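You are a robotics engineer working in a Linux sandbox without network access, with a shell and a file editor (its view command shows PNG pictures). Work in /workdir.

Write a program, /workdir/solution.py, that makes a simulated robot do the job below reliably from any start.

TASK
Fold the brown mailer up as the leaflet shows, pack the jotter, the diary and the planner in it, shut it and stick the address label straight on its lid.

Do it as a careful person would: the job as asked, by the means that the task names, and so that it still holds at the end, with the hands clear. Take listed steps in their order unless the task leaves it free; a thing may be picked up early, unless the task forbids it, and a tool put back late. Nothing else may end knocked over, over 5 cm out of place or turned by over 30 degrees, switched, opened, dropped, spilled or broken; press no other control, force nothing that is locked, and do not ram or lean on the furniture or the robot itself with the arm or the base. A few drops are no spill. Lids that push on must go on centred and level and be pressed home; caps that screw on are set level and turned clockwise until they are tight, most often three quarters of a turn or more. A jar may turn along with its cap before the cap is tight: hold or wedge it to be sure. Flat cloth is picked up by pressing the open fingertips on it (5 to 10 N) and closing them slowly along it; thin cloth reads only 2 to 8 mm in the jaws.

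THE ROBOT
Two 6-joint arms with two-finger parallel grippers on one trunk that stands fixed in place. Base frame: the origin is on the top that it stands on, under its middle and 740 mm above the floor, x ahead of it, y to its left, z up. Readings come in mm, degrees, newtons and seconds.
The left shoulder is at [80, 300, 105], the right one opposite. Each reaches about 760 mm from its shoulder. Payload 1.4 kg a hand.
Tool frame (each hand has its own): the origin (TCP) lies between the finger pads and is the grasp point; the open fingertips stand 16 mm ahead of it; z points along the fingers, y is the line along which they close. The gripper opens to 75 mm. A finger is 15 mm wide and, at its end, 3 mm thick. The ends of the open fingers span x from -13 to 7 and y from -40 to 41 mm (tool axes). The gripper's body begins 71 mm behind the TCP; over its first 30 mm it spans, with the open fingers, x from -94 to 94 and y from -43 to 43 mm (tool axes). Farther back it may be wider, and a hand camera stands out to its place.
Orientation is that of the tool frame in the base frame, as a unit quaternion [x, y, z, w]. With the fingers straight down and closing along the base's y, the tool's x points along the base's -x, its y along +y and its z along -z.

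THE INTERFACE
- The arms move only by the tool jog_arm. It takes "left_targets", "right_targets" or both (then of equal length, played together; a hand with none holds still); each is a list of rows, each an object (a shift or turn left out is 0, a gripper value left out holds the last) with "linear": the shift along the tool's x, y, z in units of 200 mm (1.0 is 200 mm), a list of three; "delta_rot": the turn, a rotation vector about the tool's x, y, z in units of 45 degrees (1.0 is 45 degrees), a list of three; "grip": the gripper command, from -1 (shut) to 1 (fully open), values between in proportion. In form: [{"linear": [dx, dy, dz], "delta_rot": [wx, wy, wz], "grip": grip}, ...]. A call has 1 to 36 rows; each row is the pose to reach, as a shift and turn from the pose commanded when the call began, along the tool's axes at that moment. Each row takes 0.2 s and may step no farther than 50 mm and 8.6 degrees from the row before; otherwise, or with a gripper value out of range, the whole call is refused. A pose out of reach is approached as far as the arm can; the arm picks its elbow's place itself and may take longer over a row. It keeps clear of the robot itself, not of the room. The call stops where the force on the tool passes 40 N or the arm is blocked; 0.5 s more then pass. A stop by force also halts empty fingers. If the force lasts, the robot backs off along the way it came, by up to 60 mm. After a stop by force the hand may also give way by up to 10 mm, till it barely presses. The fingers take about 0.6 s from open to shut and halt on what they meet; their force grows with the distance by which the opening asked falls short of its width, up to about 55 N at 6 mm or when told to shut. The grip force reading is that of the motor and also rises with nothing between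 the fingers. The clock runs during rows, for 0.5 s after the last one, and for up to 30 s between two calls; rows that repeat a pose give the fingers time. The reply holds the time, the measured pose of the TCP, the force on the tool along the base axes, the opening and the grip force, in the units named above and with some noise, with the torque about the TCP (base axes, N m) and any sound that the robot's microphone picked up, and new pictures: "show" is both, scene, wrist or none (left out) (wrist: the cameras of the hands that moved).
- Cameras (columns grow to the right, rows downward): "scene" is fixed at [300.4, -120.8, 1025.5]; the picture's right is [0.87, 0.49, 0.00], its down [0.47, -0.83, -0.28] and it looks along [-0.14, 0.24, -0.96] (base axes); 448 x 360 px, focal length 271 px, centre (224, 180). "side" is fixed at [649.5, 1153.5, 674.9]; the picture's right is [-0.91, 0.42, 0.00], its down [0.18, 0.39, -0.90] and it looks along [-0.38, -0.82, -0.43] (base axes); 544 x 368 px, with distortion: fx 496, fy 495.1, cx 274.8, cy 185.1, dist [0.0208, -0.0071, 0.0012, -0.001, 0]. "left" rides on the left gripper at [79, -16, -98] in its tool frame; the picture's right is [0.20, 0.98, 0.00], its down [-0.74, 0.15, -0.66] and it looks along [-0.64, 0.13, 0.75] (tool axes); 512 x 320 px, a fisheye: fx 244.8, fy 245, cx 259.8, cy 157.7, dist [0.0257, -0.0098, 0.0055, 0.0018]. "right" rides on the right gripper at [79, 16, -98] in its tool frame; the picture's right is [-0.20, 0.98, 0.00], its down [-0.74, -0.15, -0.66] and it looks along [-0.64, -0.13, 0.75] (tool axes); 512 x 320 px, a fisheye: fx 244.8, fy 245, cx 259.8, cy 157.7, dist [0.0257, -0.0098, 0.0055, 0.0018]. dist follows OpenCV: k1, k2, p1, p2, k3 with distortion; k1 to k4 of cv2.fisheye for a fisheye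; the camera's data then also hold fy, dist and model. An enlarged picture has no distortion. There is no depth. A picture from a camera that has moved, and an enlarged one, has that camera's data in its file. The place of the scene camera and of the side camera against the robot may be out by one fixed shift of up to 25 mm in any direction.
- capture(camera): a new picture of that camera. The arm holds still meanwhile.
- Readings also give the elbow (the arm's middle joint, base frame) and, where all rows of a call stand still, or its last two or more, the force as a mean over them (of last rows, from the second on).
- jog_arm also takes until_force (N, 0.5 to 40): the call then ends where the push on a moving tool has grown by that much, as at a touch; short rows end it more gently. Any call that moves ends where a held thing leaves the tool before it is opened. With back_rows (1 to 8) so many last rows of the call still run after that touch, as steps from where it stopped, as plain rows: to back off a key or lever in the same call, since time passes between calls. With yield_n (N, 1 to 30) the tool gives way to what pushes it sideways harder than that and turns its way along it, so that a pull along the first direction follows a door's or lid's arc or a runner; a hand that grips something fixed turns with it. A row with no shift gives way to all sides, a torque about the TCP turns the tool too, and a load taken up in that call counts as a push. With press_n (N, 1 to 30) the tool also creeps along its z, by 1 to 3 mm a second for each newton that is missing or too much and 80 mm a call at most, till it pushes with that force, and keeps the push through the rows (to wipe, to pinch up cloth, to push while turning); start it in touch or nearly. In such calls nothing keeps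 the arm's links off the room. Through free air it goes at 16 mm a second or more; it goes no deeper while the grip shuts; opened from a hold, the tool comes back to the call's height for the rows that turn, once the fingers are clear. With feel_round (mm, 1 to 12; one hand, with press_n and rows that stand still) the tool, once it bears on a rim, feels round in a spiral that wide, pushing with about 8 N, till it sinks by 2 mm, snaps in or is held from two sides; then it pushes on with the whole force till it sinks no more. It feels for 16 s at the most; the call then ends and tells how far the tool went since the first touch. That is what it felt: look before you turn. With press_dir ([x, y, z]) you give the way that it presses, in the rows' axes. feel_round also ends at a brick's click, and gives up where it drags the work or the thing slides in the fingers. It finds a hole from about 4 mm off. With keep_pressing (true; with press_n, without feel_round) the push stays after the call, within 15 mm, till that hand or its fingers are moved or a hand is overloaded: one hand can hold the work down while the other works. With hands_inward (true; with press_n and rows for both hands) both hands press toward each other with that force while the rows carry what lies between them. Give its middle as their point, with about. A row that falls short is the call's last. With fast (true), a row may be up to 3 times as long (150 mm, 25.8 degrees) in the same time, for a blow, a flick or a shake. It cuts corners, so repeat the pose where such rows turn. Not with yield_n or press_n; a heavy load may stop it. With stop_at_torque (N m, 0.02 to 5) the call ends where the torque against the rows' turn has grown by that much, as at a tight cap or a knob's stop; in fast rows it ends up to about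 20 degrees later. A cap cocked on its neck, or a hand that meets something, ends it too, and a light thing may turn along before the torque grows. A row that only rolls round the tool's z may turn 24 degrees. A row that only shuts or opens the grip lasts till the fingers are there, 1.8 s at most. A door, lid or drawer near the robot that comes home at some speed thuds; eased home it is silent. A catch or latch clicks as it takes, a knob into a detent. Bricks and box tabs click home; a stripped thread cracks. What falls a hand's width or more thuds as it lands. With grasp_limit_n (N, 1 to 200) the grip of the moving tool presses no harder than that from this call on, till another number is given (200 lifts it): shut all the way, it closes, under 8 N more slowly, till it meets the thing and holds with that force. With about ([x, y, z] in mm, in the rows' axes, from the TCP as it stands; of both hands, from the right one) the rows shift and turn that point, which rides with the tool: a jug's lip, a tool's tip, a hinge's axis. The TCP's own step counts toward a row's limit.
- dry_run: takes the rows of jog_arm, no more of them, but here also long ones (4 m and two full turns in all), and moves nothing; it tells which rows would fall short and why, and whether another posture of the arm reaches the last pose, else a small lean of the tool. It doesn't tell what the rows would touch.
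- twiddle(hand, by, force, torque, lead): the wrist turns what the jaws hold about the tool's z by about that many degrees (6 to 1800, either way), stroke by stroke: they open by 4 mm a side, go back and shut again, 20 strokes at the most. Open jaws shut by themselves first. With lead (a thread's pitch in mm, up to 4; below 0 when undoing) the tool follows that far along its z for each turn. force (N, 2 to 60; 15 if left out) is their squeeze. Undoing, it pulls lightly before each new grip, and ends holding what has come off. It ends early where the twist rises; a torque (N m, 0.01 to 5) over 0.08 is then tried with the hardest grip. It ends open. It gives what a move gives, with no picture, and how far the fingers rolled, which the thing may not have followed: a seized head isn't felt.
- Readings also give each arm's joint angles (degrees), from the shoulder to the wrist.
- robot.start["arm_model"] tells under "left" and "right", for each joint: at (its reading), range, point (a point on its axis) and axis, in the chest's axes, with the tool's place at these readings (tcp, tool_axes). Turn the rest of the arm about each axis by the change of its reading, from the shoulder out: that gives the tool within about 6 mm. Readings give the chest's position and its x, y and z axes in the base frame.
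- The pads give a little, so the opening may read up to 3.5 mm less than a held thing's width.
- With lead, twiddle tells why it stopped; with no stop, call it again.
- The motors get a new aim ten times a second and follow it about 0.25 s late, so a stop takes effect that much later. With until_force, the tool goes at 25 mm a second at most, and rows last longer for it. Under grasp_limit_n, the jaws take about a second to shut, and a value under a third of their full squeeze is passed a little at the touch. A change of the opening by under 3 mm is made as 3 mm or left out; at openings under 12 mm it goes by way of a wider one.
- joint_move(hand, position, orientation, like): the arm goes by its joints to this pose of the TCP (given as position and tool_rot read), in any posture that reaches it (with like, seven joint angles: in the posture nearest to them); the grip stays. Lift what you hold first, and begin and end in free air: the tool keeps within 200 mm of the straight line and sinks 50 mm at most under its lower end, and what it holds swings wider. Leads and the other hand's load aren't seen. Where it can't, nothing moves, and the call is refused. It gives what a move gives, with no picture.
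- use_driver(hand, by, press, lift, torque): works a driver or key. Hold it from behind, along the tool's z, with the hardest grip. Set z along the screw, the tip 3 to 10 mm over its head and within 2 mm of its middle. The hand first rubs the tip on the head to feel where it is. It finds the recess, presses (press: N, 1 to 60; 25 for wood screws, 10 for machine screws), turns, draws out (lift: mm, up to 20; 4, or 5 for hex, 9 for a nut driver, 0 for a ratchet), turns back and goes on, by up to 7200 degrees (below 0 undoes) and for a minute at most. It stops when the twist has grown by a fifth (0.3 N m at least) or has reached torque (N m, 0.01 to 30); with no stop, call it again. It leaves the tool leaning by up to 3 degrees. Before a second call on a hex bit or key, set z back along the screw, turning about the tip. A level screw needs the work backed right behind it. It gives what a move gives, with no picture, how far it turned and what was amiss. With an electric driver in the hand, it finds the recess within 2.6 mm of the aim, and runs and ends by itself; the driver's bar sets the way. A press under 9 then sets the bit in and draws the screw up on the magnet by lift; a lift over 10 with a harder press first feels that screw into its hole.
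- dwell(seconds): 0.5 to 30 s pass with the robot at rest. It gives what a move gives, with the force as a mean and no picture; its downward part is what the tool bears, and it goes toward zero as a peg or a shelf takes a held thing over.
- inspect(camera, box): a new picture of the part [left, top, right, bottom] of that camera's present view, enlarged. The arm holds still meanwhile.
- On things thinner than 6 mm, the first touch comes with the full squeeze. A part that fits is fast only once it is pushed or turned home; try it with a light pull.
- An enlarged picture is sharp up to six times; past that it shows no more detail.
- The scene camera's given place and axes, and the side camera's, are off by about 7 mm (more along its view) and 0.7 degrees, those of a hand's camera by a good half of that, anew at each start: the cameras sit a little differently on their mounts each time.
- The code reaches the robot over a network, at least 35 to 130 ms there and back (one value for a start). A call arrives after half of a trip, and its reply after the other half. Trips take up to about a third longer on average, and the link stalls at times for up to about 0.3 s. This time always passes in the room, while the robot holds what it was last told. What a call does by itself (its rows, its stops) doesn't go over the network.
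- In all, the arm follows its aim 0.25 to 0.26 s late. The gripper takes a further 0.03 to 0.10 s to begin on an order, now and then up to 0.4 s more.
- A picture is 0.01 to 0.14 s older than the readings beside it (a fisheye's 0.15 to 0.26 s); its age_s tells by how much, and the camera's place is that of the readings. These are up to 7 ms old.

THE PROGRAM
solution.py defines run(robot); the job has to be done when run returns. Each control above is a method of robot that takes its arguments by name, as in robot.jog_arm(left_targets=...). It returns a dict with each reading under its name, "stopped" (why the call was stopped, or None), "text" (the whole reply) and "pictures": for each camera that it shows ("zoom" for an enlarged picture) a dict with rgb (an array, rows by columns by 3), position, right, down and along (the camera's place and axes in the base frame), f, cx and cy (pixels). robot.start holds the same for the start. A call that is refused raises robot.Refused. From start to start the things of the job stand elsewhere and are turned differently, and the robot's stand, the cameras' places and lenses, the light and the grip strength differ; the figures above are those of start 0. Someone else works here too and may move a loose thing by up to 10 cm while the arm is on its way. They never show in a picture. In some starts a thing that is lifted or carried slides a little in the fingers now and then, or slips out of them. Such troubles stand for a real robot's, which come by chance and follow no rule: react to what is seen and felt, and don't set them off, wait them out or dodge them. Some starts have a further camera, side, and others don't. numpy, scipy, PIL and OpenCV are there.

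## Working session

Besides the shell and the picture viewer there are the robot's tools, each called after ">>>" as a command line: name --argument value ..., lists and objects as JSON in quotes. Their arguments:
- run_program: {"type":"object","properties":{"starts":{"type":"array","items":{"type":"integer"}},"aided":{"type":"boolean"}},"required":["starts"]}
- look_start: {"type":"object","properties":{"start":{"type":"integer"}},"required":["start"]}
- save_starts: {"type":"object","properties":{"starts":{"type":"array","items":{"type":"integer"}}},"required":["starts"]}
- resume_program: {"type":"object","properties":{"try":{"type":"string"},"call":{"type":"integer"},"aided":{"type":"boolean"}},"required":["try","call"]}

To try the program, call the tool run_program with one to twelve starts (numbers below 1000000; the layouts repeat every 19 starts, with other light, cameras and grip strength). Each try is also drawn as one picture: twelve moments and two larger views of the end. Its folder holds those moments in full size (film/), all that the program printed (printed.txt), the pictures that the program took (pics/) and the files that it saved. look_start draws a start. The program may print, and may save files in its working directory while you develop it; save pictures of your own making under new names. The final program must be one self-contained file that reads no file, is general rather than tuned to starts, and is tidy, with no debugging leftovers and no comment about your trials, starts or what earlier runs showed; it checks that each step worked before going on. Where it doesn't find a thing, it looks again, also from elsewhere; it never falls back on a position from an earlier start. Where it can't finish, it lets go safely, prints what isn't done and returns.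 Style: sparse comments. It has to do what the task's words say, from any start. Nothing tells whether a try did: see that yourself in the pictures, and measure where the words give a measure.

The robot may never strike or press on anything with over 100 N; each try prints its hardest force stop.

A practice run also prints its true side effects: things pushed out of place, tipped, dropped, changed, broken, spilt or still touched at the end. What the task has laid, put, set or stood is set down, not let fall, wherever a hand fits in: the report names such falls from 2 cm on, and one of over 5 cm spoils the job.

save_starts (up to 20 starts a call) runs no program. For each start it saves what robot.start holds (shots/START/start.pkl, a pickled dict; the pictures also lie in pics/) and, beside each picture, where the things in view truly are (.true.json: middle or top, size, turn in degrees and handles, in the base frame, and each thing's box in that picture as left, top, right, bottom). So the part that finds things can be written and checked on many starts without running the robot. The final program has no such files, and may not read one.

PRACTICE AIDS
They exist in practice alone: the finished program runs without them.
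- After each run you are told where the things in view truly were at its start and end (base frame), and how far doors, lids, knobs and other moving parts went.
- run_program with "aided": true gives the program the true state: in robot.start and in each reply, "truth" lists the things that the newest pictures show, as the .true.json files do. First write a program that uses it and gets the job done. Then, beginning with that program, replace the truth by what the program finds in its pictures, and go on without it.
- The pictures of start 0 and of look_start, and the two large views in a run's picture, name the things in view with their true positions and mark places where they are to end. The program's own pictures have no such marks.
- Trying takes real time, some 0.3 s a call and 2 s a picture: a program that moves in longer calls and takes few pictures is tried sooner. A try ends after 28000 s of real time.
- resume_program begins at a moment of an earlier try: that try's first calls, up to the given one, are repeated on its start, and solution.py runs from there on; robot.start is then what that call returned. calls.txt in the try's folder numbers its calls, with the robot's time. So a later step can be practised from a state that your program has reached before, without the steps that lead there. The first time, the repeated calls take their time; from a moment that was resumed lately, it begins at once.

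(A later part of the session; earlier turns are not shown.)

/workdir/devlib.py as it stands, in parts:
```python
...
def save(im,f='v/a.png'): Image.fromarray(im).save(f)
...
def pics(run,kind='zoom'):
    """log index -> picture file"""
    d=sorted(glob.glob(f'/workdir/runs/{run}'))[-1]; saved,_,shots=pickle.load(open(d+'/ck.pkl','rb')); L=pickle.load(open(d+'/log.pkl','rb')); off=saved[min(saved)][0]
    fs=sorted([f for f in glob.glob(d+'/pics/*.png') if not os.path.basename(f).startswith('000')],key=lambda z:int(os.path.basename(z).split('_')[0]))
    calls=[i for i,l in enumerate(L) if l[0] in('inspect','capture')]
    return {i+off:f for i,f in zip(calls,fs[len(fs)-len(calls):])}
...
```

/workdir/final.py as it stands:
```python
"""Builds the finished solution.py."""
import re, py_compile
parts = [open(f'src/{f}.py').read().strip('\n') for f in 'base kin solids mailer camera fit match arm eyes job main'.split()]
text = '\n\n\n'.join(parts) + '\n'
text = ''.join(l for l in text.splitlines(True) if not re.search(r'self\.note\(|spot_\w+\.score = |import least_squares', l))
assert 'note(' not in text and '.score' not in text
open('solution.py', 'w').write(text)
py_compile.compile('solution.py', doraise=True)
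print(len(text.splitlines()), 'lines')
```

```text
truly, at the start (base frame, mm): brown mailer middle [182.0, 125.0, 2.0], turned 100.0 degrees; jotter middle [239.0, -173.0, 8.0], turned 91.0 degrees; brown mailer inside top [178.0, 124.0, 3.0], turned 100.0 degrees; diary middle [135.0, -195.0, 8.0], turned 86.0 degrees; planner middle [5.0, -100.0, 8.0], turned 99.0 degrees; address label middle [235.0, 454.0, 75.0], turned 83.0 degrees; brown mailer right front ear middle [249.0, 260.0, 2.0], turned to -0.0 degrees (shut 90.0, open 0.0); spare roller middle [208.0, -350.0, 17.0], turned 90.0 degrees; brown mailer front wall middle [271.0, 141.0, 2.0], turned to 0.0 degrees (shut 90.0, open 0.0); brown mailer right outer wall middle [158.0, 254.0, 2.0], turned to -0.0 degrees (shut 90.0, open 0.0); brown mailer right wall top middle [152.0, 289.0, 2.0], turned to 0.0 degrees (shut 90.0, open 0.0); label feeder middle [192.0, 460.0, 38.0], turned 83.0 degrees; brown mailer right inner wall middle [146.0, 324.0, 2.0], turned to 0.0 degrees (shut 90.0, open 0.0); brown mailer left inner wall middle [217.0, -74.0, 2.0], turned to 0.0 degrees (shut 90.0, open 0.0); brown mailer left front ear middle [292.0, 21.0, 2.0], turned to -0.0 degrees (shut 90.0, open 0.0); nylon spacer middle [148.0, -500.0, 122.0], turned 90.0 degrees
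truly, at the end (base frame, mm): brown mailer middle [273.0, 134.0, 2.0], turned 57.0 degrees; jotter middle [299.0, -239.0, 8.0], turned 0.0 degrees; brown mailer inside top [270.0, 136.0, 3.0], turned 57.0 degrees; diary middle [298.0, -329.0, 8.0], turned -180.0 degrees; planner middle [299.0, -425.0, 8.0], turned 179.0 degrees; address label middle [235.0, 454.0, 75.0], turned 83.0 degrees; brown mailer right inner wall middle [382.0, 304.0, 3.0], turned to 0.5 degrees (shut 90.0, open 0.0); label feeder middle [192.0, 460.0, 38.0], turned 83.0 degrees; brown mailer right wall top middle [363.0, 274.0, 2.0], turned to 0.4 degrees (shut 90.0, open 0.0); brown mailer right lid wing middle [267.0, 269.0, 123.0], turned to 0.6 degrees (shut 90.0, open 0.0); spare roller middle [208.0, -350.0, 17.0], turned 90.0 degrees; brown mailer right back ear middle [281.0, 272.0, 32.0], turned to -11.0 degrees (shut 90.0, open 0.0); brown mailer right outer wall middle [344.0, 244.0, 2.0], turned to 0.7 degrees (shut 90.0, open 0.0); brown mailer right front ear middle [395.0, 198.0, 33.0], turned to -19.4 degrees (shut 90.0, open 0.0); spindle nut middle [148.0, -500.0, 191.0], turned 90.0 degrees; bronze bush middle [148.0, -500.0, 178.0], turned 90.0 degrees
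truly, parts that move: brown mailer right front ear turns from 90 (shut) to 0 (open) degrees: -0 at the start, -38.6 to 0.5 on the way, -19.4 at the end; brown mailer front wall turns from 90 (shut) to 0 (open) degrees: 0 at the start, 0 to 150.8 on the way, 90.5 at the end; brown mailer right outer wall turns from 90 (shut) to 0 (open) degrees: -0 at the start, -0 to 4.3 on the way, 0.7 at the end; brown mailer right wall top turns from 90 (shut) to 0 (open) degrees: 0 at the start, 0 to 1.8 on the way, 0.4 at the end; brown mailer right inner wall turns from 90 (shut) to 0 (open) degrees: 0 at the start, 0 to 1.5 on the way, 0.5 at the end; brown mailer left inner wall turns from 90 (shut) to 0 (open) degrees: 0 at the start, 0 to 1 on the way, 0.3 at the end; brown mailer left front ear turns from 90 (shut) to 0 (open) degrees: -0 at the start, -38.6 to 161.6 on the way, 89.5 at the end; brown mailer left outer wall turns from 90 (shut) to 0 (open) degrees: -0 at the start, -0 to 5.5 on the way, 0 at the end
Stopped: the tabs of a side wall do not click home. Not done: folding the side walls, packing the books, shutting the lid, sticking the label on.

start 63: the program ran to its end; ended at 1294 s after 532 calls; force stops 0; side effects: none; picture: runs/082_start63/film.png
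truly, at the start (base frame, mm): brown mailer middle [216.0, 123.0, 2.0], turned 119.0 degrees; jotter middle [300.0, -150.0, 8.0], turned 106.0 degrees; brown mailer inside top [212.0, 121.0, 3.0], turned 119.0 degrees; diary middle [176.0, -170.0, 8.0], turned 88.0 degrees; planner middle [64.0, -151.0, 8.0], turned 82.0 degrees; address label middle [332.0, 460.0, 75.0], turned 85.0 degrees; spare roller middle [258.0, -350.0, 17.0], turned 90.0 degrees; brown mailer front wall middle [295.0, 168.0, 2.0], turned to 0.0 degrees (shut 90.0, open 0.0); brown mailer right front ear middle [235.0, 273.0, 2.0], turned to -0.0 degrees (shut 90.0, open 0.0); label feeder middle [289.0, 464.0, 38.0], turned 85.0 degrees; brown mailer left front ear middle [354.0, 62.0, 2.0], turned to -0.0 degrees (shut 90.0, open 0.0); brown mailer right outer wall middle [151.0, 237.0, 2.0], turned to -0.0 degrees (shut 90.0, open 0.0); rubber roller middle [198.0, -500.0, 145.0], turned 90.0 degrees; worn roller middle [198.0, -500.0, 99.0], turned 90.0 degrees; brown mailer left inner wall middle [315.0, -53.0, 2.0], turned to 0.0 degrees (shut 90.0, open 0.0); rubber roller middle [198.0, -500.0, 53.0], turned 90.0 degrees
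truly, at the end (base frame, mm): brown mailer middle [271.0, 159.0, 2.0], turned -58.0 degrees; jotter middle [268.0, 156.0, 11.0], turned -143.0 degrees; brown mailer inside top [274.0, 161.0, 3.0], turned -58.0 degrees; diary middle [262.0, 163.0, 26.0], turned 35.0 degrees; planner middle [263.0, 162.0, 42.0], turned 35.0 degrees; address label middle [332.0, 460.0, 75.0], turned 85.0 degrees; label feeder middle [289.0, 464.0, 38.0], turned 85.0 degrees; spare roller middle [258.0, -350.0, 17.0], turned 90.0 degrees; brown mailer left lid wing middle [266.0, 287.0, 124.0], turned to 1.0 degrees (shut 90.0, open 0.0); brown mailer tuck flap middle [330.0, 196.0, 210.0], turned to -1.1 degrees (shut 90.0, open 0.0); brown mailer lid middle [325.0, 193.0, 124.0], turned to -2.8 degrees (shut 90.0, open 0.0); spindle nut middle [198.0, -500.0, 191.0], turned 90.0 degrees; bronze bush middle [198.0, -500.0, 178.0], turned 90.0 degrees; steel collar middle [198.0, -500.0, 167.0], turned 90.0 degrees; rubber roller middle [198.0, -500.0, 145.0], turned 90.0 degrees; nylon spacer middle [198.0, -500.0, 122.0], turned 90.0 degrees
truly, parts that move: brown mailer front wall turns from 90 (shut) to 0 (open) degrees: 0 at the start, 0 to 149.7 on the way, 89.4 at the end; brown mailer right front ear turns from 90 (shut) to 0 (open) degrees: -0 at the start, -33.7 to 168.7 on the way, 89.5 at the end; brown mailer left front ear turns from 90 (shut) to 0 (open) degrees: -0 at the start, -33.7 to 162 on the way, 89.5 at the end; brown mailer right outer wall turns from 90 (shut) to 0 (open) degrees: -0 at the start, -0 to 90.8 on the way, 89.6 at the end; brown mailer left inner wall turns from 90 (shut) to 0 (open) degrees: 0 at the start, 0 to 114.4 on the way, 98.9 at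 the end; brown mailer left wall top turns from 90 (shut) to 0 (open) degrees: 0 at the start, -0.1 to 80.7 on the way, 80.4 at the end; brown mailer left outer wall turns from 90 (shut) to 0 (open) degrees: -0 at the start, -0.1 to 90.7 on the way, 89.6 at the end; brown mailer left back ear turns from 90 (shut) to 0 (open) degrees: 0 at the start, -27 to 163.2 on the way, 89.5 at the end
Stopped: the front wall is not between the fingers. Not done: shutting the lid, sticking the label on.

start 68: the program ran to its end; ended at 1434 s after 551 calls; force stops 0; side effects: none; picture: runs/082_start68/film.png
truly, at the start (base frame, mm): brown mailer middle [262.0, 120.0, 2.0], turned 89.0 degrees; jotter middle [304.0, -189.0, 8.0], turned 109.0 degrees; brown mailer inside top [258.0, 120.0, 3.0], turned 89.0 degrees; diary middle [186.0, -187.0, 8.0], turned 75.0 degrees; planner middle [99.0, -70.0, 8.0], turned 92.0 degrees; address label middle [305.0, 462.0, 75.0], turned 79.0 degrees; brown mailer right front ear middle [354.0, 240.0, 2.0], turned to -0.0 degrees (shut 90.0, open 0.0); brown mailer right wall top middle [265.0, 287.0, 2.0], turned to 0.0 degrees (shut 90.0, open 0.0); brown mailer right inner wall middle [266.0, 322.0, 2.0], turned to 0.0 degrees (shut 90.0, open 0.0); brown mailer right outer wall middle [264.0, 251.0, 2.0], turned to -0.0 degrees (shut 90.0, open 0.0); spare roller middle [258.0, -350.0, 17.0], turned 90.0 degrees; brown mailer front wall middle [353.0, 118.0, 2.0], turned to 0.0 degrees (shut 90.0, open 0.0); label feeder middle [263.0, 470.0, 38.0], turned 79.0 degrees; brown mailer right back ear middle [174.0, 243.0, 2.0], turned to 0.0 degrees (shut 90.0, open 0.0); rubber roller middle [198.0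, -500.0, 145.0], turned 90.0 degrees; worn roller middle [198.0, -500.0, 99.0], turned 90.0 degrees
truly, at the end (base frame, mm): brown mailer middle [241.0, 103.0, 2.0], turned 146.0 degrees; jotter middle [246.0, 105.0, 11.0], turned 59.0 degrees; brown mailer inside top [239.0, 100.0, 3.0], turned 146.0 degrees; diary middle [246.0, 103.0, 26.0], turned -122.0 degrees; planner middle [238.0, 107.0, 42.0], turned 56.0 degrees; address label middle [245.0, 106.0, 66.0], turned -33.0 degrees; label feeder middle [263.0, 470.0, 38.0], turned 79.0 degrees; spare roller middle [258.0, -350.0, 17.0], turned 90.0 degrees; spindle nut middle [198.0, -500.0, 191.0], turned 90.0 degrees; bronze bush middle [198.0, -500.0, 178.0], turned 90.0 degrees; steel collar middle [198.0, -500.0, 167.0], turned 90.0 degrees; rubber roller middle [198.0, -500.0, 145.0], turned 90.0 degrees; brown mailer left wall top middle [320.0, 50.0, 67.0], turned to 82.4 degrees (shut 90.0, open 0.0); brown mailer left back ear middle [302.0, 23.0, 32.0], turned to 89.5 degrees (shut 90.0, open 0.0); worn roller middle [198.0, -500.0, 99.0], turned 90.0 degrees; brown mailer left outer wall middle [323.0, 48.0, 34.0], turned to 89.6 degrees (shut 90.0, open 0.0)
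truly, parts that move: brown mailer right front ear turns from 90 (shut) to 0 (open) degrees: -0 at the start, -34.3 to 160.5 on the way, 89.5 at the end; brown mailer right wall top turns from 90 (shut) to 0 (open) degrees: 0 at the start, 0 to 82.5 on the way, 82.5 at the end; brown mailer right inner wall turns from 90 (shut) to 0 (open) degrees: 0 at the start, 0 to 109.1 on the way, 96.8 at the end; brown mailer right outer wall turns from 90 (shut) to 0 (open) degrees: -0 at the start, -0 to 90.6 on the way, 89.6 at the end; brown mailer front wall turns from 90 (shut) to 0 (open) degrees: 0 at the start, 0 to 149.8 on the way, 89.3 at the end; brown mailer right back ear turns from 90 (shut) to 0 (open) degrees: 0 at the start, -14.3 to 164.8 on the way, 89.5 at the end; brown mailer left inner wall turns from 90 (shut) to 0 (open) degrees: 0 at the start, 0 to 99 on the way, 96.9 at the end; brown mailer left wall top turns from 90 (shut) to 0 (open) degrees: 0 at the start, 0 to 82.4 on the way, 82.4 at the end
The mailer is folded, packed, shut and labelled.

start 72: the program ran to its end; ended at 1627 s after 634 calls; force stops 0; side effects: none; picture: runs/082_start72/film.png
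truly, at the start (base frame, mm): brown mailer middle [234.0, 311.0, 2.0], turned 71.0 degrees; jotter middle [272.0, -33.0, 8.0], turned 70.0 degrees; brown mailer inside top [230.0, 312.0, 3.0], turned 71.0 degrees; diary middle [130.0, -33.0, 8.0], turned 72.0 degrees; planner middle [22.0, 116.0, 8.0], turned 82.0 degrees; address label middle [121.0, 635.0, 75.0], turned 101.0 degrees; brown mailer front wall middle [320.0, 282.0, 2.0], turned to 0.0 degrees (shut 90.0, open 0.0); brown mailer right front ear middle [358.0, 397.0, 2.0], turned to -0.0 degrees (shut 90.0, open 0.0); brown mailer left front ear middle [280.0, 167.0, 2.0], turned to -0.0 degrees (shut 90.0, open 0.0); brown mailer right outer wall middle [276.0, 435.0, 2.0], turned to -0.0 degrees (shut 90.0, open 0.0); brown mailer right wall top middle [287.0, 469.0, 2.0], turned to 0.0 degrees (shut 90.0, open 0.0); spare roller middle [208.0, -200.0, 17.0], turned 90.0 degrees; rubber roller middle [148.0, -350.0, 145.0], turned 90.0 degrees; brown mailer right inner wall middle [299.0, 502.0, 2.0], turned to 0.0 degrees (shut 90.0, open 0.0); worn roller middle [148.0, -350.0, 99.0], turned 90.0 degrees; brown mailer left outer wall middle [192.0, 187.0, 2.0], turned to -0.0 degrees (shut 90.0, open 0.0)
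truly, at the end (base frame, mm): brown mailer middle [270.0, 78.0, 2.0], turned -65.0 degrees; jotter middle [297.0, -223.0, 8.0], turned 0.0 degrees; brown mailer inside top [274.0, 80.0, 3.0], turned -65.0 degrees; diary middle [298.0, -322.0, 8.0], turned 179.0 degrees; planner middle [300.0, -420.0, 8.0], turned -180.0 degrees; address label middle [121.0, 635.0, 75.0], turned 101.0 degrees; brown mailer right lid wing middle [372.0, 3.0, 124.0], turned to 1.3 degrees (shut 90.0, open 0.0); spare roller middle [208.0, -200.0, 17.0], turned 90.0 degrees; brown mailer right wall top middle [310.0, -9.0, 67.0], turned to 80.5 degrees (shut 90.0, open 0.0); brown mailer right back ear middle [339.0, 5.0, 32.0], turned to 89.5 degrees (shut 90.0, open 0.0); brown mailer right outer wall middle [311.0, -12.0, 34.0], turned to 89.7 degrees (shut 90.0, open 0.0); rubber roller middle [148.0, -350.0, 145.0], turned 90.0 degrees; brown mailer right inner wall middle [308.0, -5.0, 36.0], turned to 98.8 degrees (shut 90.0, open 0.0); brown mailer right front ear middle [280.0, -22.0, 33.0], turned to 89.5 degrees (shut 90.0, open 0.0); worn roller middle [148.0, -350.0, 99.0], turned 90.0 degrees; rubber roller middle [148.0, -350.0, 53.0], turned 90.0 degrees
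truly, parts that move: brown mailer front wall turns from 90 (shut) to 0 (open) degrees: 0 at the start, 0 to 148.6 on the way, 90.1 at the end; brown mailer right front ear turns from 90 (shut) to 0 (open) degrees: -0 at the start, -29.1 to 163.4 on the way, 89.5 at the end; brown mailer left front ear turns from 90 (shut) to 0 (open) degrees: -0 at the start, -29.1 to 164.6 on the way, 89.5 at the end; brown mailer right outer wall turns from 90 (shut) to 0 (open) degrees: -0 at the start, -0 to 90.6 on the way, 89.7 at the end; brown mailer right wall top turns from 90 (shut) to 0 (open) degrees: 0 at the start, 0 to 80.5 on the way, 80.5 at the end; brown mailer right inner wall turns from 90 (shut) to 0 (open) degrees: 0 at the start, 0 to 100 on the way, 98.8 at the end; brown mailer left outer wall turns from 90 (shut) to 0 (open) degrees: -0 at the start, -0 to 90.9 on the way, 89.6 at the end; brown mailer right back ear turns from 90 (shut) to 0 (open) degrees: 0 at the start, -14.2 to 164.7 on the way, 89.5 at the end
Stopped: the jotter is not packed. Not done: packing the books, shutting the lid, sticking the label on.

start 73: the program ran to its end; ended at 1452 s after 534 calls; force stops 0; side effects: none; picture: runs/082_start73/film.png
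truly, at the start (base frame, mm): brown mailer middle [215.0, 157.0, 2.0], turned 88.0 degrees; jotter middle [292.0, -185.0, 8.0], turned 91.0 degrees; brown mailer inside top [211.0, 157.0, 3.0], turned 88.0 degrees; diary middle [171.0, -195.0, 8.0], turned 84.0 degrees; planner middle [55.0, -119.0, 8.0], turned 73.0 degrees; address label middle [317.0, 451.0, 75.0], turned 78.0 degrees; brown mailer right front ear middle [310.0, 274.0, 2.0], turned to -0.0 degrees (shut 90.0, open 0.0); spare roller middle [258.0, -350.0, 17.0], turned 90.0 degrees; brown mailer front wall middle [306.0, 153.0, 2.0], turned to 0.0 degrees (shut 90.0, open 0.0); brown mailer right outer wall middle [220.0, 288.0, 2.0], turned to -0.0 degrees (shut 90.0, open 0.0); brown mailer right wall top middle [222.0, 324.0, 2.0], turned to 0.0 degrees (shut 90.0, open 0.0); brown mailer right inner wall middle [223.0, 359.0, 2.0], turned to 0.0 degrees (shut 90.0, open 0.0); label feeder middle [275.0, 459.0, 38.0], turned 78.0 degrees; worn roller middle [198.0, -500.0, 99.0], turned 90.0 degrees; rubber roller middle [198.0, -500.0, 53.0], turned 90.0 degrees; brown mailer right back ear middle [130.0, 282.0, 2.0], turned to 0.0 degrees (shut 90.0, open 0.0)
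truly, at the end (base frame, mm): brown mailer middle [234.0, 99.0, 2.0], turned 147.0 degrees; brown mailer inside top [231.0, 96.0, 3.0], turned 147.0 degrees; diary middle [237.0, 99.0, 26.0], turned -123.0 degrees; planner middle [230.0, 102.0, 42.0], turned 57.0 degrees; address label middle [234.0, 102.0, 66.0], turned -33.0 degrees; label feeder middle [275.0, 459.0, 38.0], turned 78.0 degrees; spare roller middle [258.0, -350.0, 17.0], turned 90.0 degrees; brown mailer left wall top middle [314.0, 48.0, 67.0], turned to 79.3 degrees (shut 90.0, open 0.0); brown mailer left back ear middle [296.0, 21.0, 32.0], turned to 89.5 degrees (shut 90.0, open 0.0); worn roller middle [198.0, -500.0, 99.0], turned 90.0 degrees; brown mailer left outer wall middle [316.0, 46.0, 34.0], turned to 89.7 degrees (shut 90.0, open 0.0); rubber roller middle [198.0, -500.0, 53.0], turned 90.0 degrees; brown mailer left inner wall middle [311.0, 50.0, 36.0], turned to 99.9 degrees (shut 90.0, open 0.0); brown mailer left lid wing middle [302.0, 54.0, 41.0], turned to 103.0 degrees (shut 90.0, open 0.0); brown mailer left front ear middle [331.0, 76.0, 33.0], turned to 89.5 degrees (shut 90.0, open 0.0)
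truly, parts that move: brown mailer right front ear turns from 90 (shut) to 0 (open) degrees: -0 at the start, -33.2 to 163.3 on the way, 89.5 at the end; brown mailer front wall turns from 90 (shut) to 0 (open) degrees: 0 at the start, 0 to 149.5 on the way, 89.3 at the end; brown mailer right outer wall turns from 90 (shut) to 0 (open) degrees: -0 at the start, -0 to 90.6 on the way, 89.6 at the end; brown mailer right wall top turns from 90 (shut) to 0 (open) degrees: 0 at the start, 0 to 81.4 on the way, 81.4 at the end; brown mailer right inner wall turns from 90 (shut) to 0 (open) degrees: 0 at the start, 0 to 106.3 on the way, 97.9 at the end; brown mailer right back ear turns from 90 (shut) to 0 (open) degrees: 0 at the start, -13.9 to 162 on the way, 89.5 at the end; brown mailer left inner wall turns from 90 (shut) to 0 (open) degrees: 0 at the start, 0 to 104.2 on the way, 99.9 at the end; brown mailer left front ear turns from 90 (shut) to 0 (open) degrees: -0 at the start, -33.2 to 166.7 on the way, 89.5 at the end
The mailer is folded, packed, shut and labelled.

start 74: the program ran to its end; ended at 1430 s after 528 calls; force stops 0; side effects: none; picture: runs/082_start74/film.png
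truly, at the start (base frame, mm): brown mailer middle [219.0, 159.0, 2.0], turned 95.0 degrees; jotter middle [280.0, -141.0, 8.0], turned 99.0 degrees; brown mailer inside top [215.0, 159.0, 3.0], turned 95.0 degrees; diary middle [164.0, -113.0, 8.0], turned 58.0 degrees; planner middle [12.0, -161.0, 8.0], turned 81.0 degrees; address label middle [240.0, 514.0, 75.0], turned 90.0 degrees; brown mailer right front ear middle [297.0, 288.0, 2.0], turned to -0.0 degrees (shut 90.0, open 0.0); brown mailer front wall middle [310.0, 167.0, 2.0], turned to 0.0 degrees (shut 90.0, open 0.0); spare roller middle [208.0, -300.0, 17.0], turned 90.0 degrees; brown mailer right outer wall middle [207.0, 289.0, 2.0], turned to -0.0 degrees (shut 90.0, open 0.0); brown mailer right wall top middle [204.0, 325.0, 2.0], turned to 0.0 degrees (shut 90.0, open 0.0); brown mailer right inner wall middle [200.0, 360.0, 2.0], turned to 0.0 degrees (shut 90.0, open 0.0); nylon spacer middle [148.0, -450.0, 122.0], turned 90.0 degrees; rubber roller middle [148.0, -450.0, 145.0], turned 90.0 degrees; brown mailer left front ear middle [320.0, 47.0, 2.0], turned to -0.0 degrees (shut 90.0, open 0.0); worn roller middle [148.0, -450.0, 99.0], turned 90.0 degrees
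truly, at the end (base frame, mm): brown mailer middle [223.0, 95.0, 2.0], turned 148.0 degrees; jotter middle [222.0, 99.0, 11.0], turned 59.0 degrees; brown mailer inside top [221.0, 91.0, 3.0], turned 148.0 degrees; diary middle [222.0, 102.0, 26.0], turned 58.0 degrees; planner middle [227.0, 98.0, 42.0], turned -121.0 degrees; address label middle [227.0, 95.0, 66.0], turned -31.0 degrees; label feeder middle [197.0, 514.0, 38.0], turned 90.0 degrees; spare roller middle [208.0, -300.0, 17.0], turned 90.0 degrees; spindle nut middle [148.0, -450.0, 191.0], turned 90.0 degrees; bronze bush middle [148.0, -450.0, 178.0], turned 90.0 degrees; steel collar middle [148.0, -450.0, 167.0], turned 90.0 degrees; rubber roller middle [148.0, -450.0, 145.0], turned 90.0 degrees; brown mailer left back ear middle [287.0, 18.0, 32.0], turned to 89.5 degrees (shut 90.0, open 0.0); brown mailer left wall top middle [304.0, 45.0, 67.0], turned to 80.6 degrees (shut 90.0, open 0.0); nylon spacer middle [148.0, -450.0, 122.0], turned 90.0 degrees; worn roller middle [148.0, -450.0, 99.0], turned 90.0 degrees
truly, parts that move: brown mailer right front ear turns from 90 (shut) to 0 (open) degrees: -0 at the start, -29.7 to 159.9 on the way, 89.5 at the end; brown mailer front wall turns from 90 (shut) to 0 (open) degrees: 0 at the start, 0 to 148.8 on the way, 89.3 at the end; brown mailer right outer wall turns from 90 (shut) to 0 (open) degrees: -0 at the start, -0 to 90.5 on the way, 89.6 at the end; brown mailer right wall top turns from 90 (shut) to 0 (open) degrees: 0 at the start, 0 to 82.3 on the way, 82.2 at the end; brown mailer right inner wall turns from 90 (shut) to 0 (open) degrees: 0 at the start, 0 to 112.1 on the way, 97.1 at the end; brown mailer left front ear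 turns from 90 (shut) to 0 (open) degrees: -0 at the start, -29.7 to 163.9 on the way, 89.5 at the end; brown mailer left outer wall turns from 90 (shut) to 0 (open) degrees: -0 at the start, -0 to 90.9 on the way, 89.6 at the end; brown mailer back wall turns from 90 (shut) to 0 (open) degrees: -0 at the start, -1.1 to 148.2 on the way, 91.1 at the end
The mailer is folded, packed, shut and labelled.

start 57: the program ran to its end; ended at 1233 s after 464 calls; force stops 1, the hardest at 46 N; side effects: order on the floor; scrap tray was pushed out of place; picture: runs/082_start57/film.png
truly, at the start (base frame, mm): brown mailer middle [207.0, 160.0, 2.0], turned 93.0 degrees; jotter middle [252.0, -154.0, 8.0], turned 119.0 degrees; brown mailer inside top [203.0, 160.0, 3.0], turned 93.0 degrees; diary middle [135.0, -105.0, 8.0], turned 88.0 degrees; planner middle [26.0, -101.0, 8.0], turned 79.0 degrees; address label middle [49.0, 506.0, 75.0], turned 91.0 degrees; brown mailer right front ear middle [290.0, 286.0, 2.0], turned to -0.0 degrees (shut 90.0, open 0.0); brown mailer front wall middle [298.0, 165.0, 2.0], turned to 0.0 degrees (shut 90.0, open 0.0); spare roller middle [208.0, -300.0, 17.0], turned 90.0 degrees; brown mailer right outer wall middle [200.0, 291.0, 2.0], turned to -0.0 degrees (shut 90.0, open 0.0); brown mailer right wall top middle [198.0, 327.0, 2.0], turned to 0.0 degrees (shut 90.0, open 0.0); brown mailer right inner wall middle [196.0, 362.0, 2.0], turned to 0.0 degrees (shut 90.0, open 0.0); rubber roller middle [148.0, -450.0, 145.0], turned 90.0 degrees; worn roller middle [148.0, -450.0, 99.0], turned 90.0 degrees; steel collar middle [148.0, -450.0, 167.0], turned 90.0 degrees; bronze bush middle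 [148.0, -450.0, 178.0], turned 90.0 degrees
truly, at the end (base frame, mm): brown mailer middle [378.0, 258.0, -738.0], turned -115.0 degrees; jotter middle [402.0, 241.0, -729.0], turned 155.0 degrees; diary middle [422.0, 288.0, -716.0], turned -26.0 degrees; planner middle [295.0, -423.0, 8.0], turned 180.0 degrees; address label middle [49.0, 506.0, 75.0], turned 91.0 degrees; spare roller middle [208.0, -300.0, 17.0], turned 90.0 degrees; spindle nut middle [148.0, -450.0, 191.0], turned 90.0 degrees; bronze bush middle [148.0, -450.0, 178.0], turned 90.0 degrees; steel collar middle [148.0, -450.0, 167.0], turned 90.0 degrees; rubber roller middle [148.0, -450.0, 145.0], turned 90.0 degrees; nylon spacer middle [148.0, -450.0, 122.0], turned 90.0 degrees; worn roller middle [148.0, -450.0, 99.0], turned 90.0 degrees; nylon spacer middle [148.0, -450.0, 76.0], turned 90.0 degrees; rubber roller middle [148.0, -450.0, 53.0], turned 90.0 degrees
truly, parts that move: brown mailer right front ear turns from 90 (shut) to 0 (open) degrees: -0 at the start, -30.6 to 164.2 on the way, 89.5 at the end; brown mailer front wall turns from 90 (shut) to 0 (open) degrees: 0 at the start, 0 to 149 on the way, 90.6 at the end; brown mailer right outer wall turns from 90 (shut) to 0 (open) degrees: -0 at the start, -0.1 to 90.5 on the way, 89.5 at the end; brown mailer right wall top turns from 90 (shut) to 0 (open) degrees: 0 at the start, 0 to 94.9 on the way, 94.9 at the end; brown mailer right inner wall turns from 90 (shut) to 0 (open) degrees: 0 at the start, 0 to 105 on the way, 84.4 at the end; brown mailer left inner wall turns from 90 (shut) to 0 (open) degrees: 0 at the start, 0 to 105.3 on the way, 84.4 at the end; brown mailer left wall top turns from 90 (shut)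 to 0 (open) degrees: 0 at the start, 0 to 94.9 on the way, 94.9 at the end; brown mailer left front ear turns from 90 (shut) to 0 (open) degrees: -0 at the start, -30.6 to 160.8 on the way, 89.5 at the end
Stopped: the mailer does not look as it should. Not done: packing the books, shutting the lid, sticking the label on.

start 64: the program ran to its end; ended at 1398 s after 534 calls; force stops 0; side effects: none; picture: runs/082_start64/film.png
truly, at the start (base frame, mm): brown mailer middle [288.0, 221.0, 2.0], turned 89.0 degrees; jotter middle [296.0, -102.0, 8.0], turned 99.0 degrees; brown mailer inside top [284.0, 221.0, 3.0], turned 89.0 degrees; diary middle [126.0, 10.0, 8.0], turned 69.0 degrees; planner middle [162.0, -106.0, 8.0], turned 127.0 degrees; address label middle [135.0, 531.0, 75.0], turned 84.0 degrees; brown mailer right front ear middle [379.0, 341.0, 2.0], turned to -0.0 degrees (shut 90.0, open 0.0); brown mailer front wall middle [379.0, 219.0, 2.0], turned to -0.0 degrees (shut 90.0, open 0.0); brown mailer right outer wall middle [289.0, 352.0, 2.0], turned to -0.0 degrees (shut 90.0, open 0.0); brown mailer right wall top middle [290.0, 388.0, 2.0], turned to 0.0 degrees (shut 90.0, open 0.0); spare roller middle [258.0, -300.0, 17.0], turned 90.0 degrees; brown mailer right inner wall middle [291.0, 423.0, 2.0], turned to 0.0 degrees (shut 90.0, open 0.0); brown mailer left front ear middle [376.0, 98.0, 2.0], turned to -0.0 degrees (shut 90.0, open 0.0); brown mailer right back ear middle [199.0, 343.0, 2.0], turned to 0.0 degrees (shut 90.0, open 0.0); brown mailer back wall middle [196.0, 222.0, 2.0], turned to -0.0 degrees (shut 90.0, open 0.0); worn roller middle [198.0, -450.0, 99.0], turned 90.0 degrees
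truly, at the end (base frame, mm): brown mailer middle [213.0, 82.0, 2.0], turned 130.0 degrees; jotter middle [218.0, 86.0, 11.0], turned 43.0 degrees; brown mailer inside top [209.0, 80.0, 3.0], turned 130.0 degrees; diary middle [214.0, 90.0, 26.0], turned 40.0 degrees; planner middle [215.0, 86.0, 42.0], turned 40.0 degrees; address label middle [214.0, 86.0, 66.0], turned -49.0 degrees; spare roller middle [258.0, -300.0, 17.0], turned 90.0 degrees; worn roller middle [198.0, -450.0, 99.0], turned 90.0 degrees; brown mailer left wall top middle [273.0, 9.0, 67.0], turned to 81.6 degrees (shut 90.0, open 0.0); brown mailer left outer wall middle [276.0, 6.0, 34.0], turned to 89.6 degrees (shut 90.0, open 0.0); brown mailer left back ear middle [249.0, -12.0, 32.0], turned to 89.5 degrees (shut 90.0, open 0.0); brown mailer left inner wall middle [271.0, 12.0, 36.0], turned to 97.7 degrees (shut 90.0, open 0.0); brown mailer left front ear middle [299.0, 30.0, 33.0], turned to 89.5 degrees (shut 90.0, open 0.0); brown mailer left lid wing middle [264.0, 19.0, 41.0], turned to 103.0 degrees (shut 90.0, open 0.0); label feeder middle [92.0, 537.0, 38.0], turned 84.0 degrees
truly, parts that move: brown mailer right front ear turns from 90 (shut) to 0 (open) degrees: -0 at the start, -40.8 to 161.8 on the way, 89.5 at the end; brown mailer front wall turns from 90 (shut) to 0 (open) degrees: -0 at the start, -0 to 151.4 on the way, 89.3 at the end; brown mailer right outer wall turns from 90 (shut) to 0 (open) degrees: -0 at the start, -0 to 90.6 on the way, 89.6 at the end; brown mailer right wall top turns from 90 (shut) to 0 (open) degrees: 0 at the start, -0.1 to 81.7 on the way, 81.7 at the end; brown mailer right inner wall turns from 90 (shut) to 0 (open) degrees: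 0 at the start, -0.1 to 111.8 on the way, 97.6 at the end; brown mailer left front ear turns from 90 (shut) to 0 (open) degrees: -0 at the start, -40.8 to 160.3 on the way, 89.5 at the end; brown mailer right back ear turns from 90 (shut) to 0 (open) degrees: 0 at the start, -14.2 to 164.4 on the way, 89.5 at the end; brown mailer back wall turns from 90 (shut) to 0 (open) degrees: -0 at the start, -1.7 to 148.4 on the way, 91.1 at the end
The mailer is folded, packed, shut and labelled.

start 69: the program ran to its end; ended at 1402 s after 514 calls; force stops 0; side effects: none; picture: runs/082_start69/film.png
truly, at the start (base frame, mm): brown mailer middle [265.0, 202.0, 2.0], turned 98.0 degrees; jotter middle [298.0, -125.0, 8.0], turned 80.0 degrees; brown mailer inside top [261.0, 202.0, 3.0], turned 98.0 degrees; diary middle [114.0, -23.0, 8.0], turned 87.0 degrees; planner middle [146.0, -182.0, 8.0], turned 92.0 degrees; address label middle [141.0, 469.0, 75.0], turned 60.0 degrees; brown mailer right front ear middle [337.0, 335.0, 2.0], turned to -0.0 degrees (shut 90.0, open 0.0); brown mailer front wall middle [355.0, 215.0, 2.0], turned to 0.0 degrees (shut 90.0, open 0.0); spare roller middle [258.0, -300.0, 17.0], turned 90.0 degrees; brown mailer right outer wall middle [246.0, 332.0, 2.0], turned to -0.0 degrees (shut 90.0, open 0.0); brown mailer right wall top middle [241.0, 368.0, 2.0], turned to 0.0 degrees (shut 90.0, open 0.0); brown mailer right inner wall middle [236.0, 402.0, 2.0], turned to 0.0 degrees (shut 90.0, open 0.0); brown mailer left front ear middle [371.0, 95.0, 2.0], turned to -0.0 degrees (shut 90.0, open 0.0); nylon spacer middle [198.0, -450.0, 122.0], turned 90.0 degrees; rubber roller middle [198.0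, -450.0, 145.0], turned 90.0 degrees; worn roller middle [198.0, -450.0, 99.0], turned 90.0 degrees
truly, at the end (base frame, mm): brown mailer middle [223.0, 101.0, 2.0], turned 147.0 degrees; jotter middle [227.0, 106.0, 11.0], turned 57.0 degrees; brown mailer inside top [220.0, 98.0, 3.0], turned 147.0 degrees; diary middle [223.0, 107.0, 26.0], turned 57.0 degrees; planner middle [224.0, 107.0, 42.0], turned 56.0 degrees; address label middle [222.0, 101.0, 66.0], turned -34.0 degrees; spare roller middle [258.0, -300.0, 17.0], turned 90.0 degrees; spindle nut middle [198.0, -450.0, 191.0], turned 90.0 degrees; bronze bush middle [198.0, -450.0, 178.0], turned 90.0 degrees; steel collar middle [198.0, -450.0, 167.0], turned 90.0 degrees; rubber roller middle [198.0, -450.0, 145.0], turned 90.0 degrees; nylon spacer middle [198.0, -450.0, 122.0], turned 90.0 degrees; worn roller middle [198.0, -450.0, 99.0], turned 90.0 degrees; nylon spacer middle [198.0, -450.0, 76.0], turned 90.0 degrees; rubber roller middle [198.0, -450.0, 53.0], turned 90.0 degrees; brown mailer left wall top middle [302.0, 49.0, 67.0], turned to 79.5 degrees (shut 90.0, open 0.0)
truly, parts that move: brown mailer right front ear turns from 90 (shut) to 0 (open) degrees: -0 at the start, -28.3 to 162.3 on the way, 89.5 at the end; brown mailer front wall turns from 90 (shut) to 0 (open) degrees: 0 at the start, 0 to 148.5 on the way, 89.3 at the end; brown mailer right outer wall turns from 90 (shut) to 0 (open) degrees: -0 at the start, -0 to 90.6 on the way, 89.6 at the end; brown mailer right wall top turns from 90 (shut) to 0 (open) degrees: 0 at the start, 0 to 82.9 on the way, 82.9 at the end; brown mailer right inner wall turns from 90 (shut) to 0 (open) degrees: 0 at the start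, 0 to 102.6 on the way, 96.4 at the end; brown mailer left front ear turns from 90 (shut) to 0 (open) degrees: -0 at the start, -28.3 to 157.3 on the way, 89.5 at the end; brown mailer left outer wall turns from 90 (shut) to 0 (open) degrees: -0 at the start, -0 to 90.5 on the way, 89.7 at the end; brown mailer left wall top turns from 90 (shut) to 0 (open) degrees: 0 at the start, 0 to 80.6 on the way, 79.5 at the end
The mailer is folded, packed, shut and labelled.
```

```bash
cd /workdir; cp solution.py final_082.py; ls runs/082_start57 runs/082_start57/film; sed -n 395,400p runs/082_start57/calls.txt | cut -c1-300
```

```text
runs/082_start57:
calls.txt
film
film.png
pics
printed.txt
solution.py

runs/082_start57/film:
00_0s.png
01_40s.png
02_88s.png
03_118s.png
04_191s.png
05_283s.png
06_409s.png
07_612s.png
08_846s.png
09_994s.png
10_1127s.png
11_1233s.png
395 1116.3 s inspect
396 1126.0 s jog_arm
397 1127.1 s jog_arm
398 1127.2 s capture
399 1134.3 s jog_arm
400 1134.5 s capture
```

View /workdir/runs/082_start57/film.png

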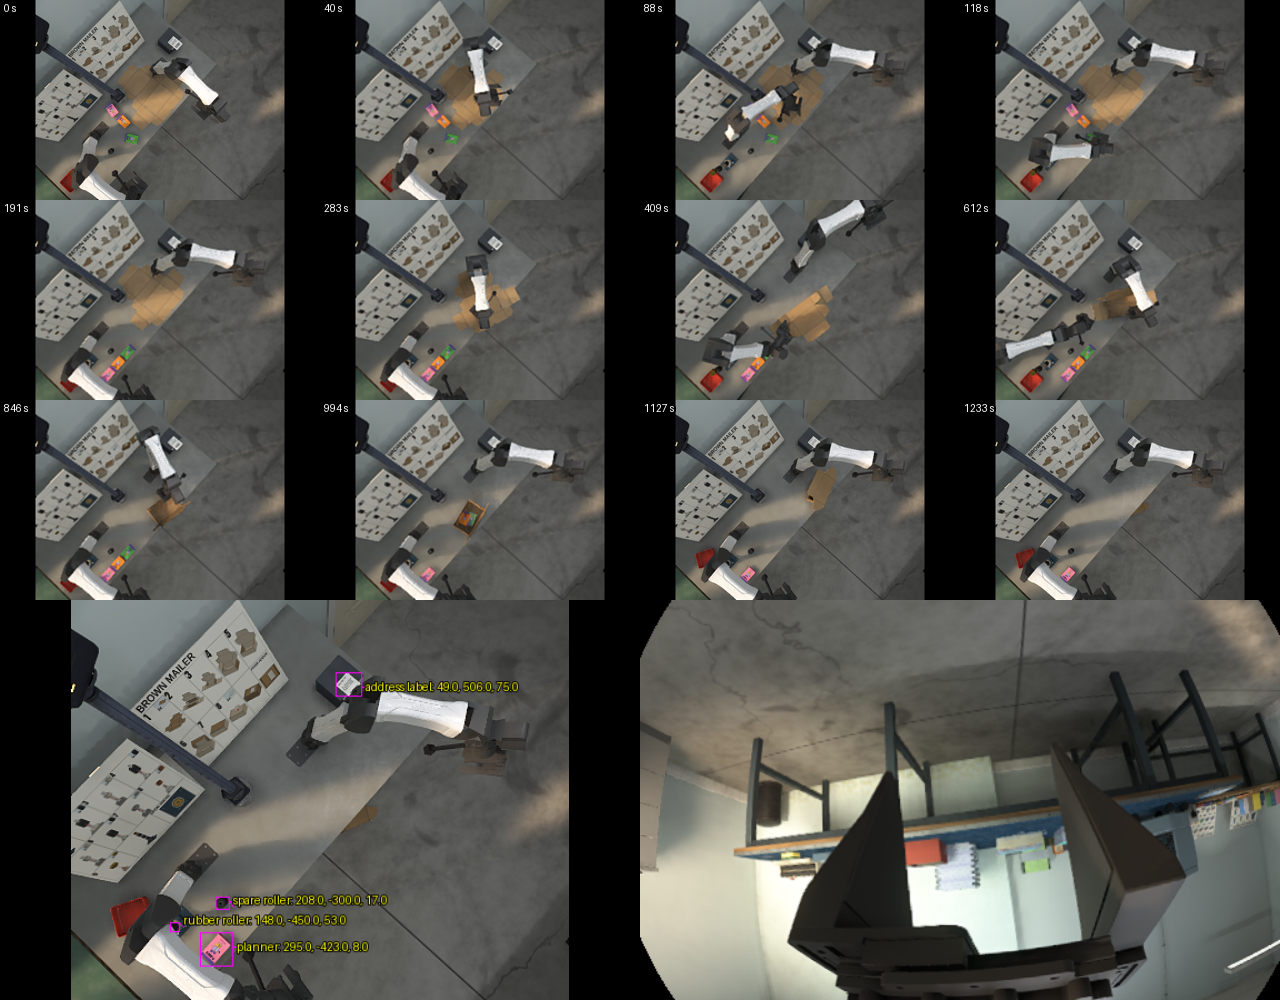

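```bash
cd /workdir && cat > fp.py <<'E'
"""fp.py RUN from to [cols] [width]: the pictures of a final run between these calls"""
import sys,glob,os
import numpy as np,cv2
from PIL import Image
d='/workdir/runs/'+sys.argv[1]; a,b=int(sys.argv[2]),int(sys.argv[3]); cols=int(sys.argv[4]) if len(sys.argv)>4 else 4; W=int(sys.argv[5]) if len(sys.argv)>5 else 320
calls=[l.split() for l in open(d+'/calls.txt') if l[0].isdigit()]
fs=sorted([f for f in glob.glob(d+'/pics/*.png') if not os.path.basename(f).startswith('000')],key=lambda z:int(os.path.basename(z).split('_')[0]))
cs=[c for c in calls if c[3] in('inspect','capture')]
ims=[]
for c,f in zip(cs,fs[len(fs)-len(cs):]):
    if a<=int(c[0])<=b:
        im=np.array(Image.open(f).convert('RGB')); im=cv2.resize(im,(W,int(W*im.shape[0]/im.shape[1])),interpolation=cv2.INTER_AREA)
        cv2.putText(im,f'{c[0]} {c[1]}',(4,14),0,0.45,(255,255,0),1); ims.append(im)
h=max(i.shape[0] for i in ims); out=np.zeros((h*((len(ims)+cols-1)//cols),W*cols,3),'u1')
for k,i in enumerate(ims): out[k//cols*h:k//cols*h+i.shape[0],k%cols*W:k%cols*W+W]=i
Image.fromarray(out).save('/workdir/v/a.png'); print(len(ims),out.shape)
E
python3 fp.py 082_start57 345 396 5 256
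```

```text
12 (615, 1280, 3)
```

View /workdir/v/a.png

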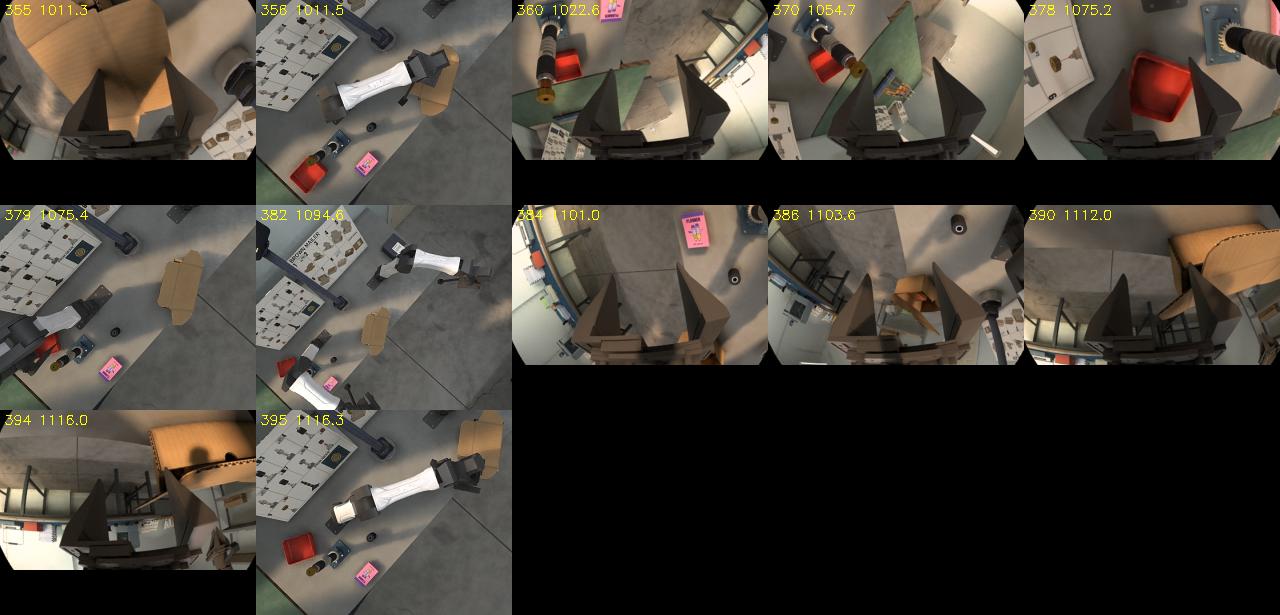

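```bash
cd /workdir && python3 fp.py 082_start57 322 354 3 420
```

```text
5 (674, 1260, 3)
```

View /workdir/v/a.png

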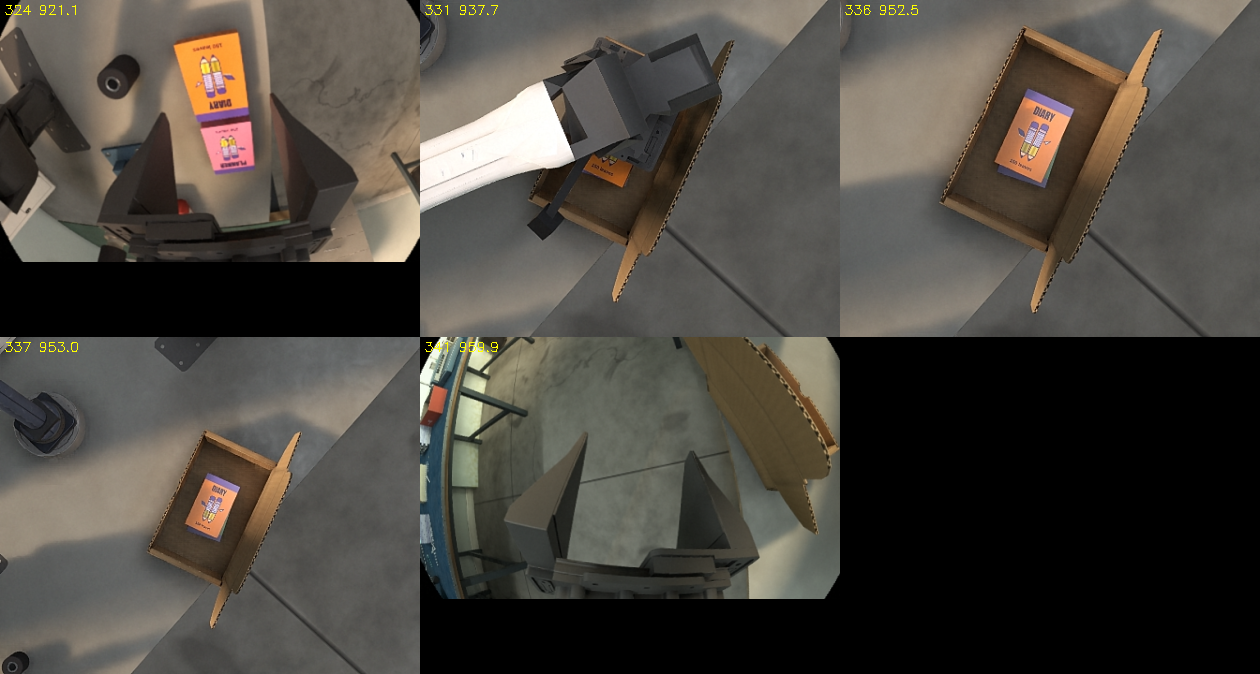

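```bash
cd /workdir && grep -c . runs/082_start72/calls.txt; python3 fp.py 082_start72 335 420 6 213
```

```text
634
24 (684, 1278, 3)
```

View /workdir/v/a.png

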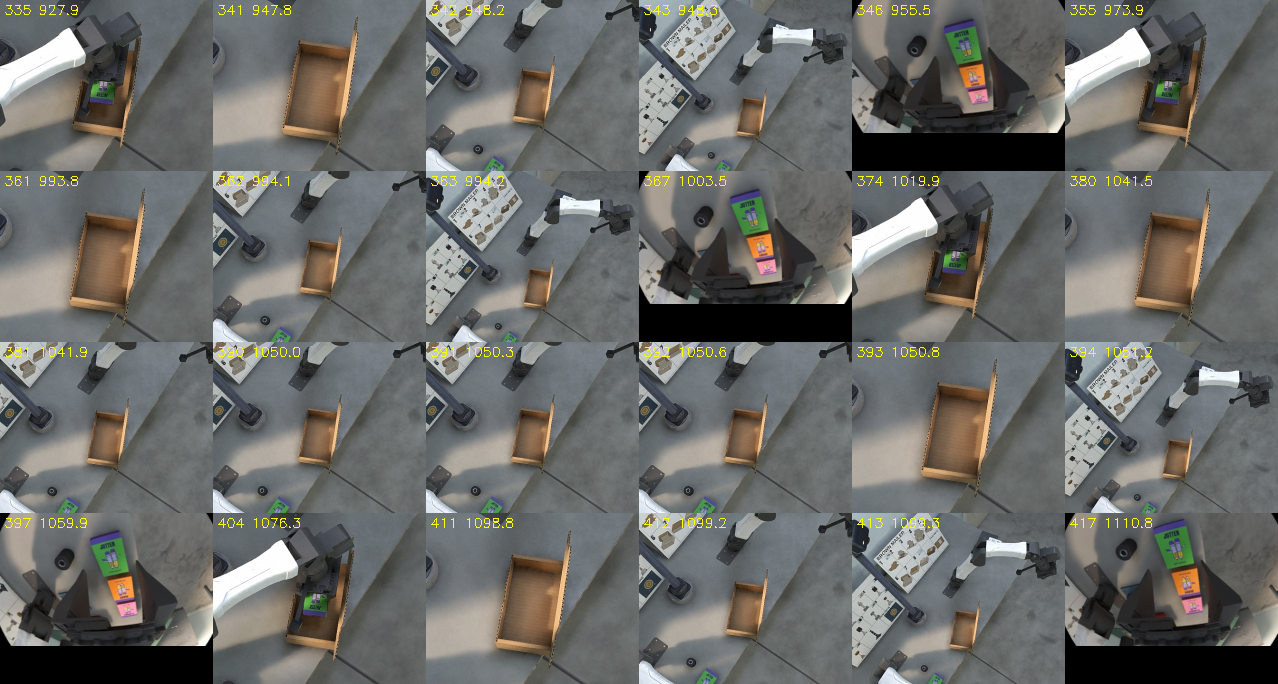

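```bash
cd /workdir && python3 fp.py 082_start63 375 440 5 256; cp v/a.png v/b.png; python3 fp.py 082_start61 165 262 5 256
```

```text
14 (615, 1280, 3)
15 (615, 1280, 3)
```

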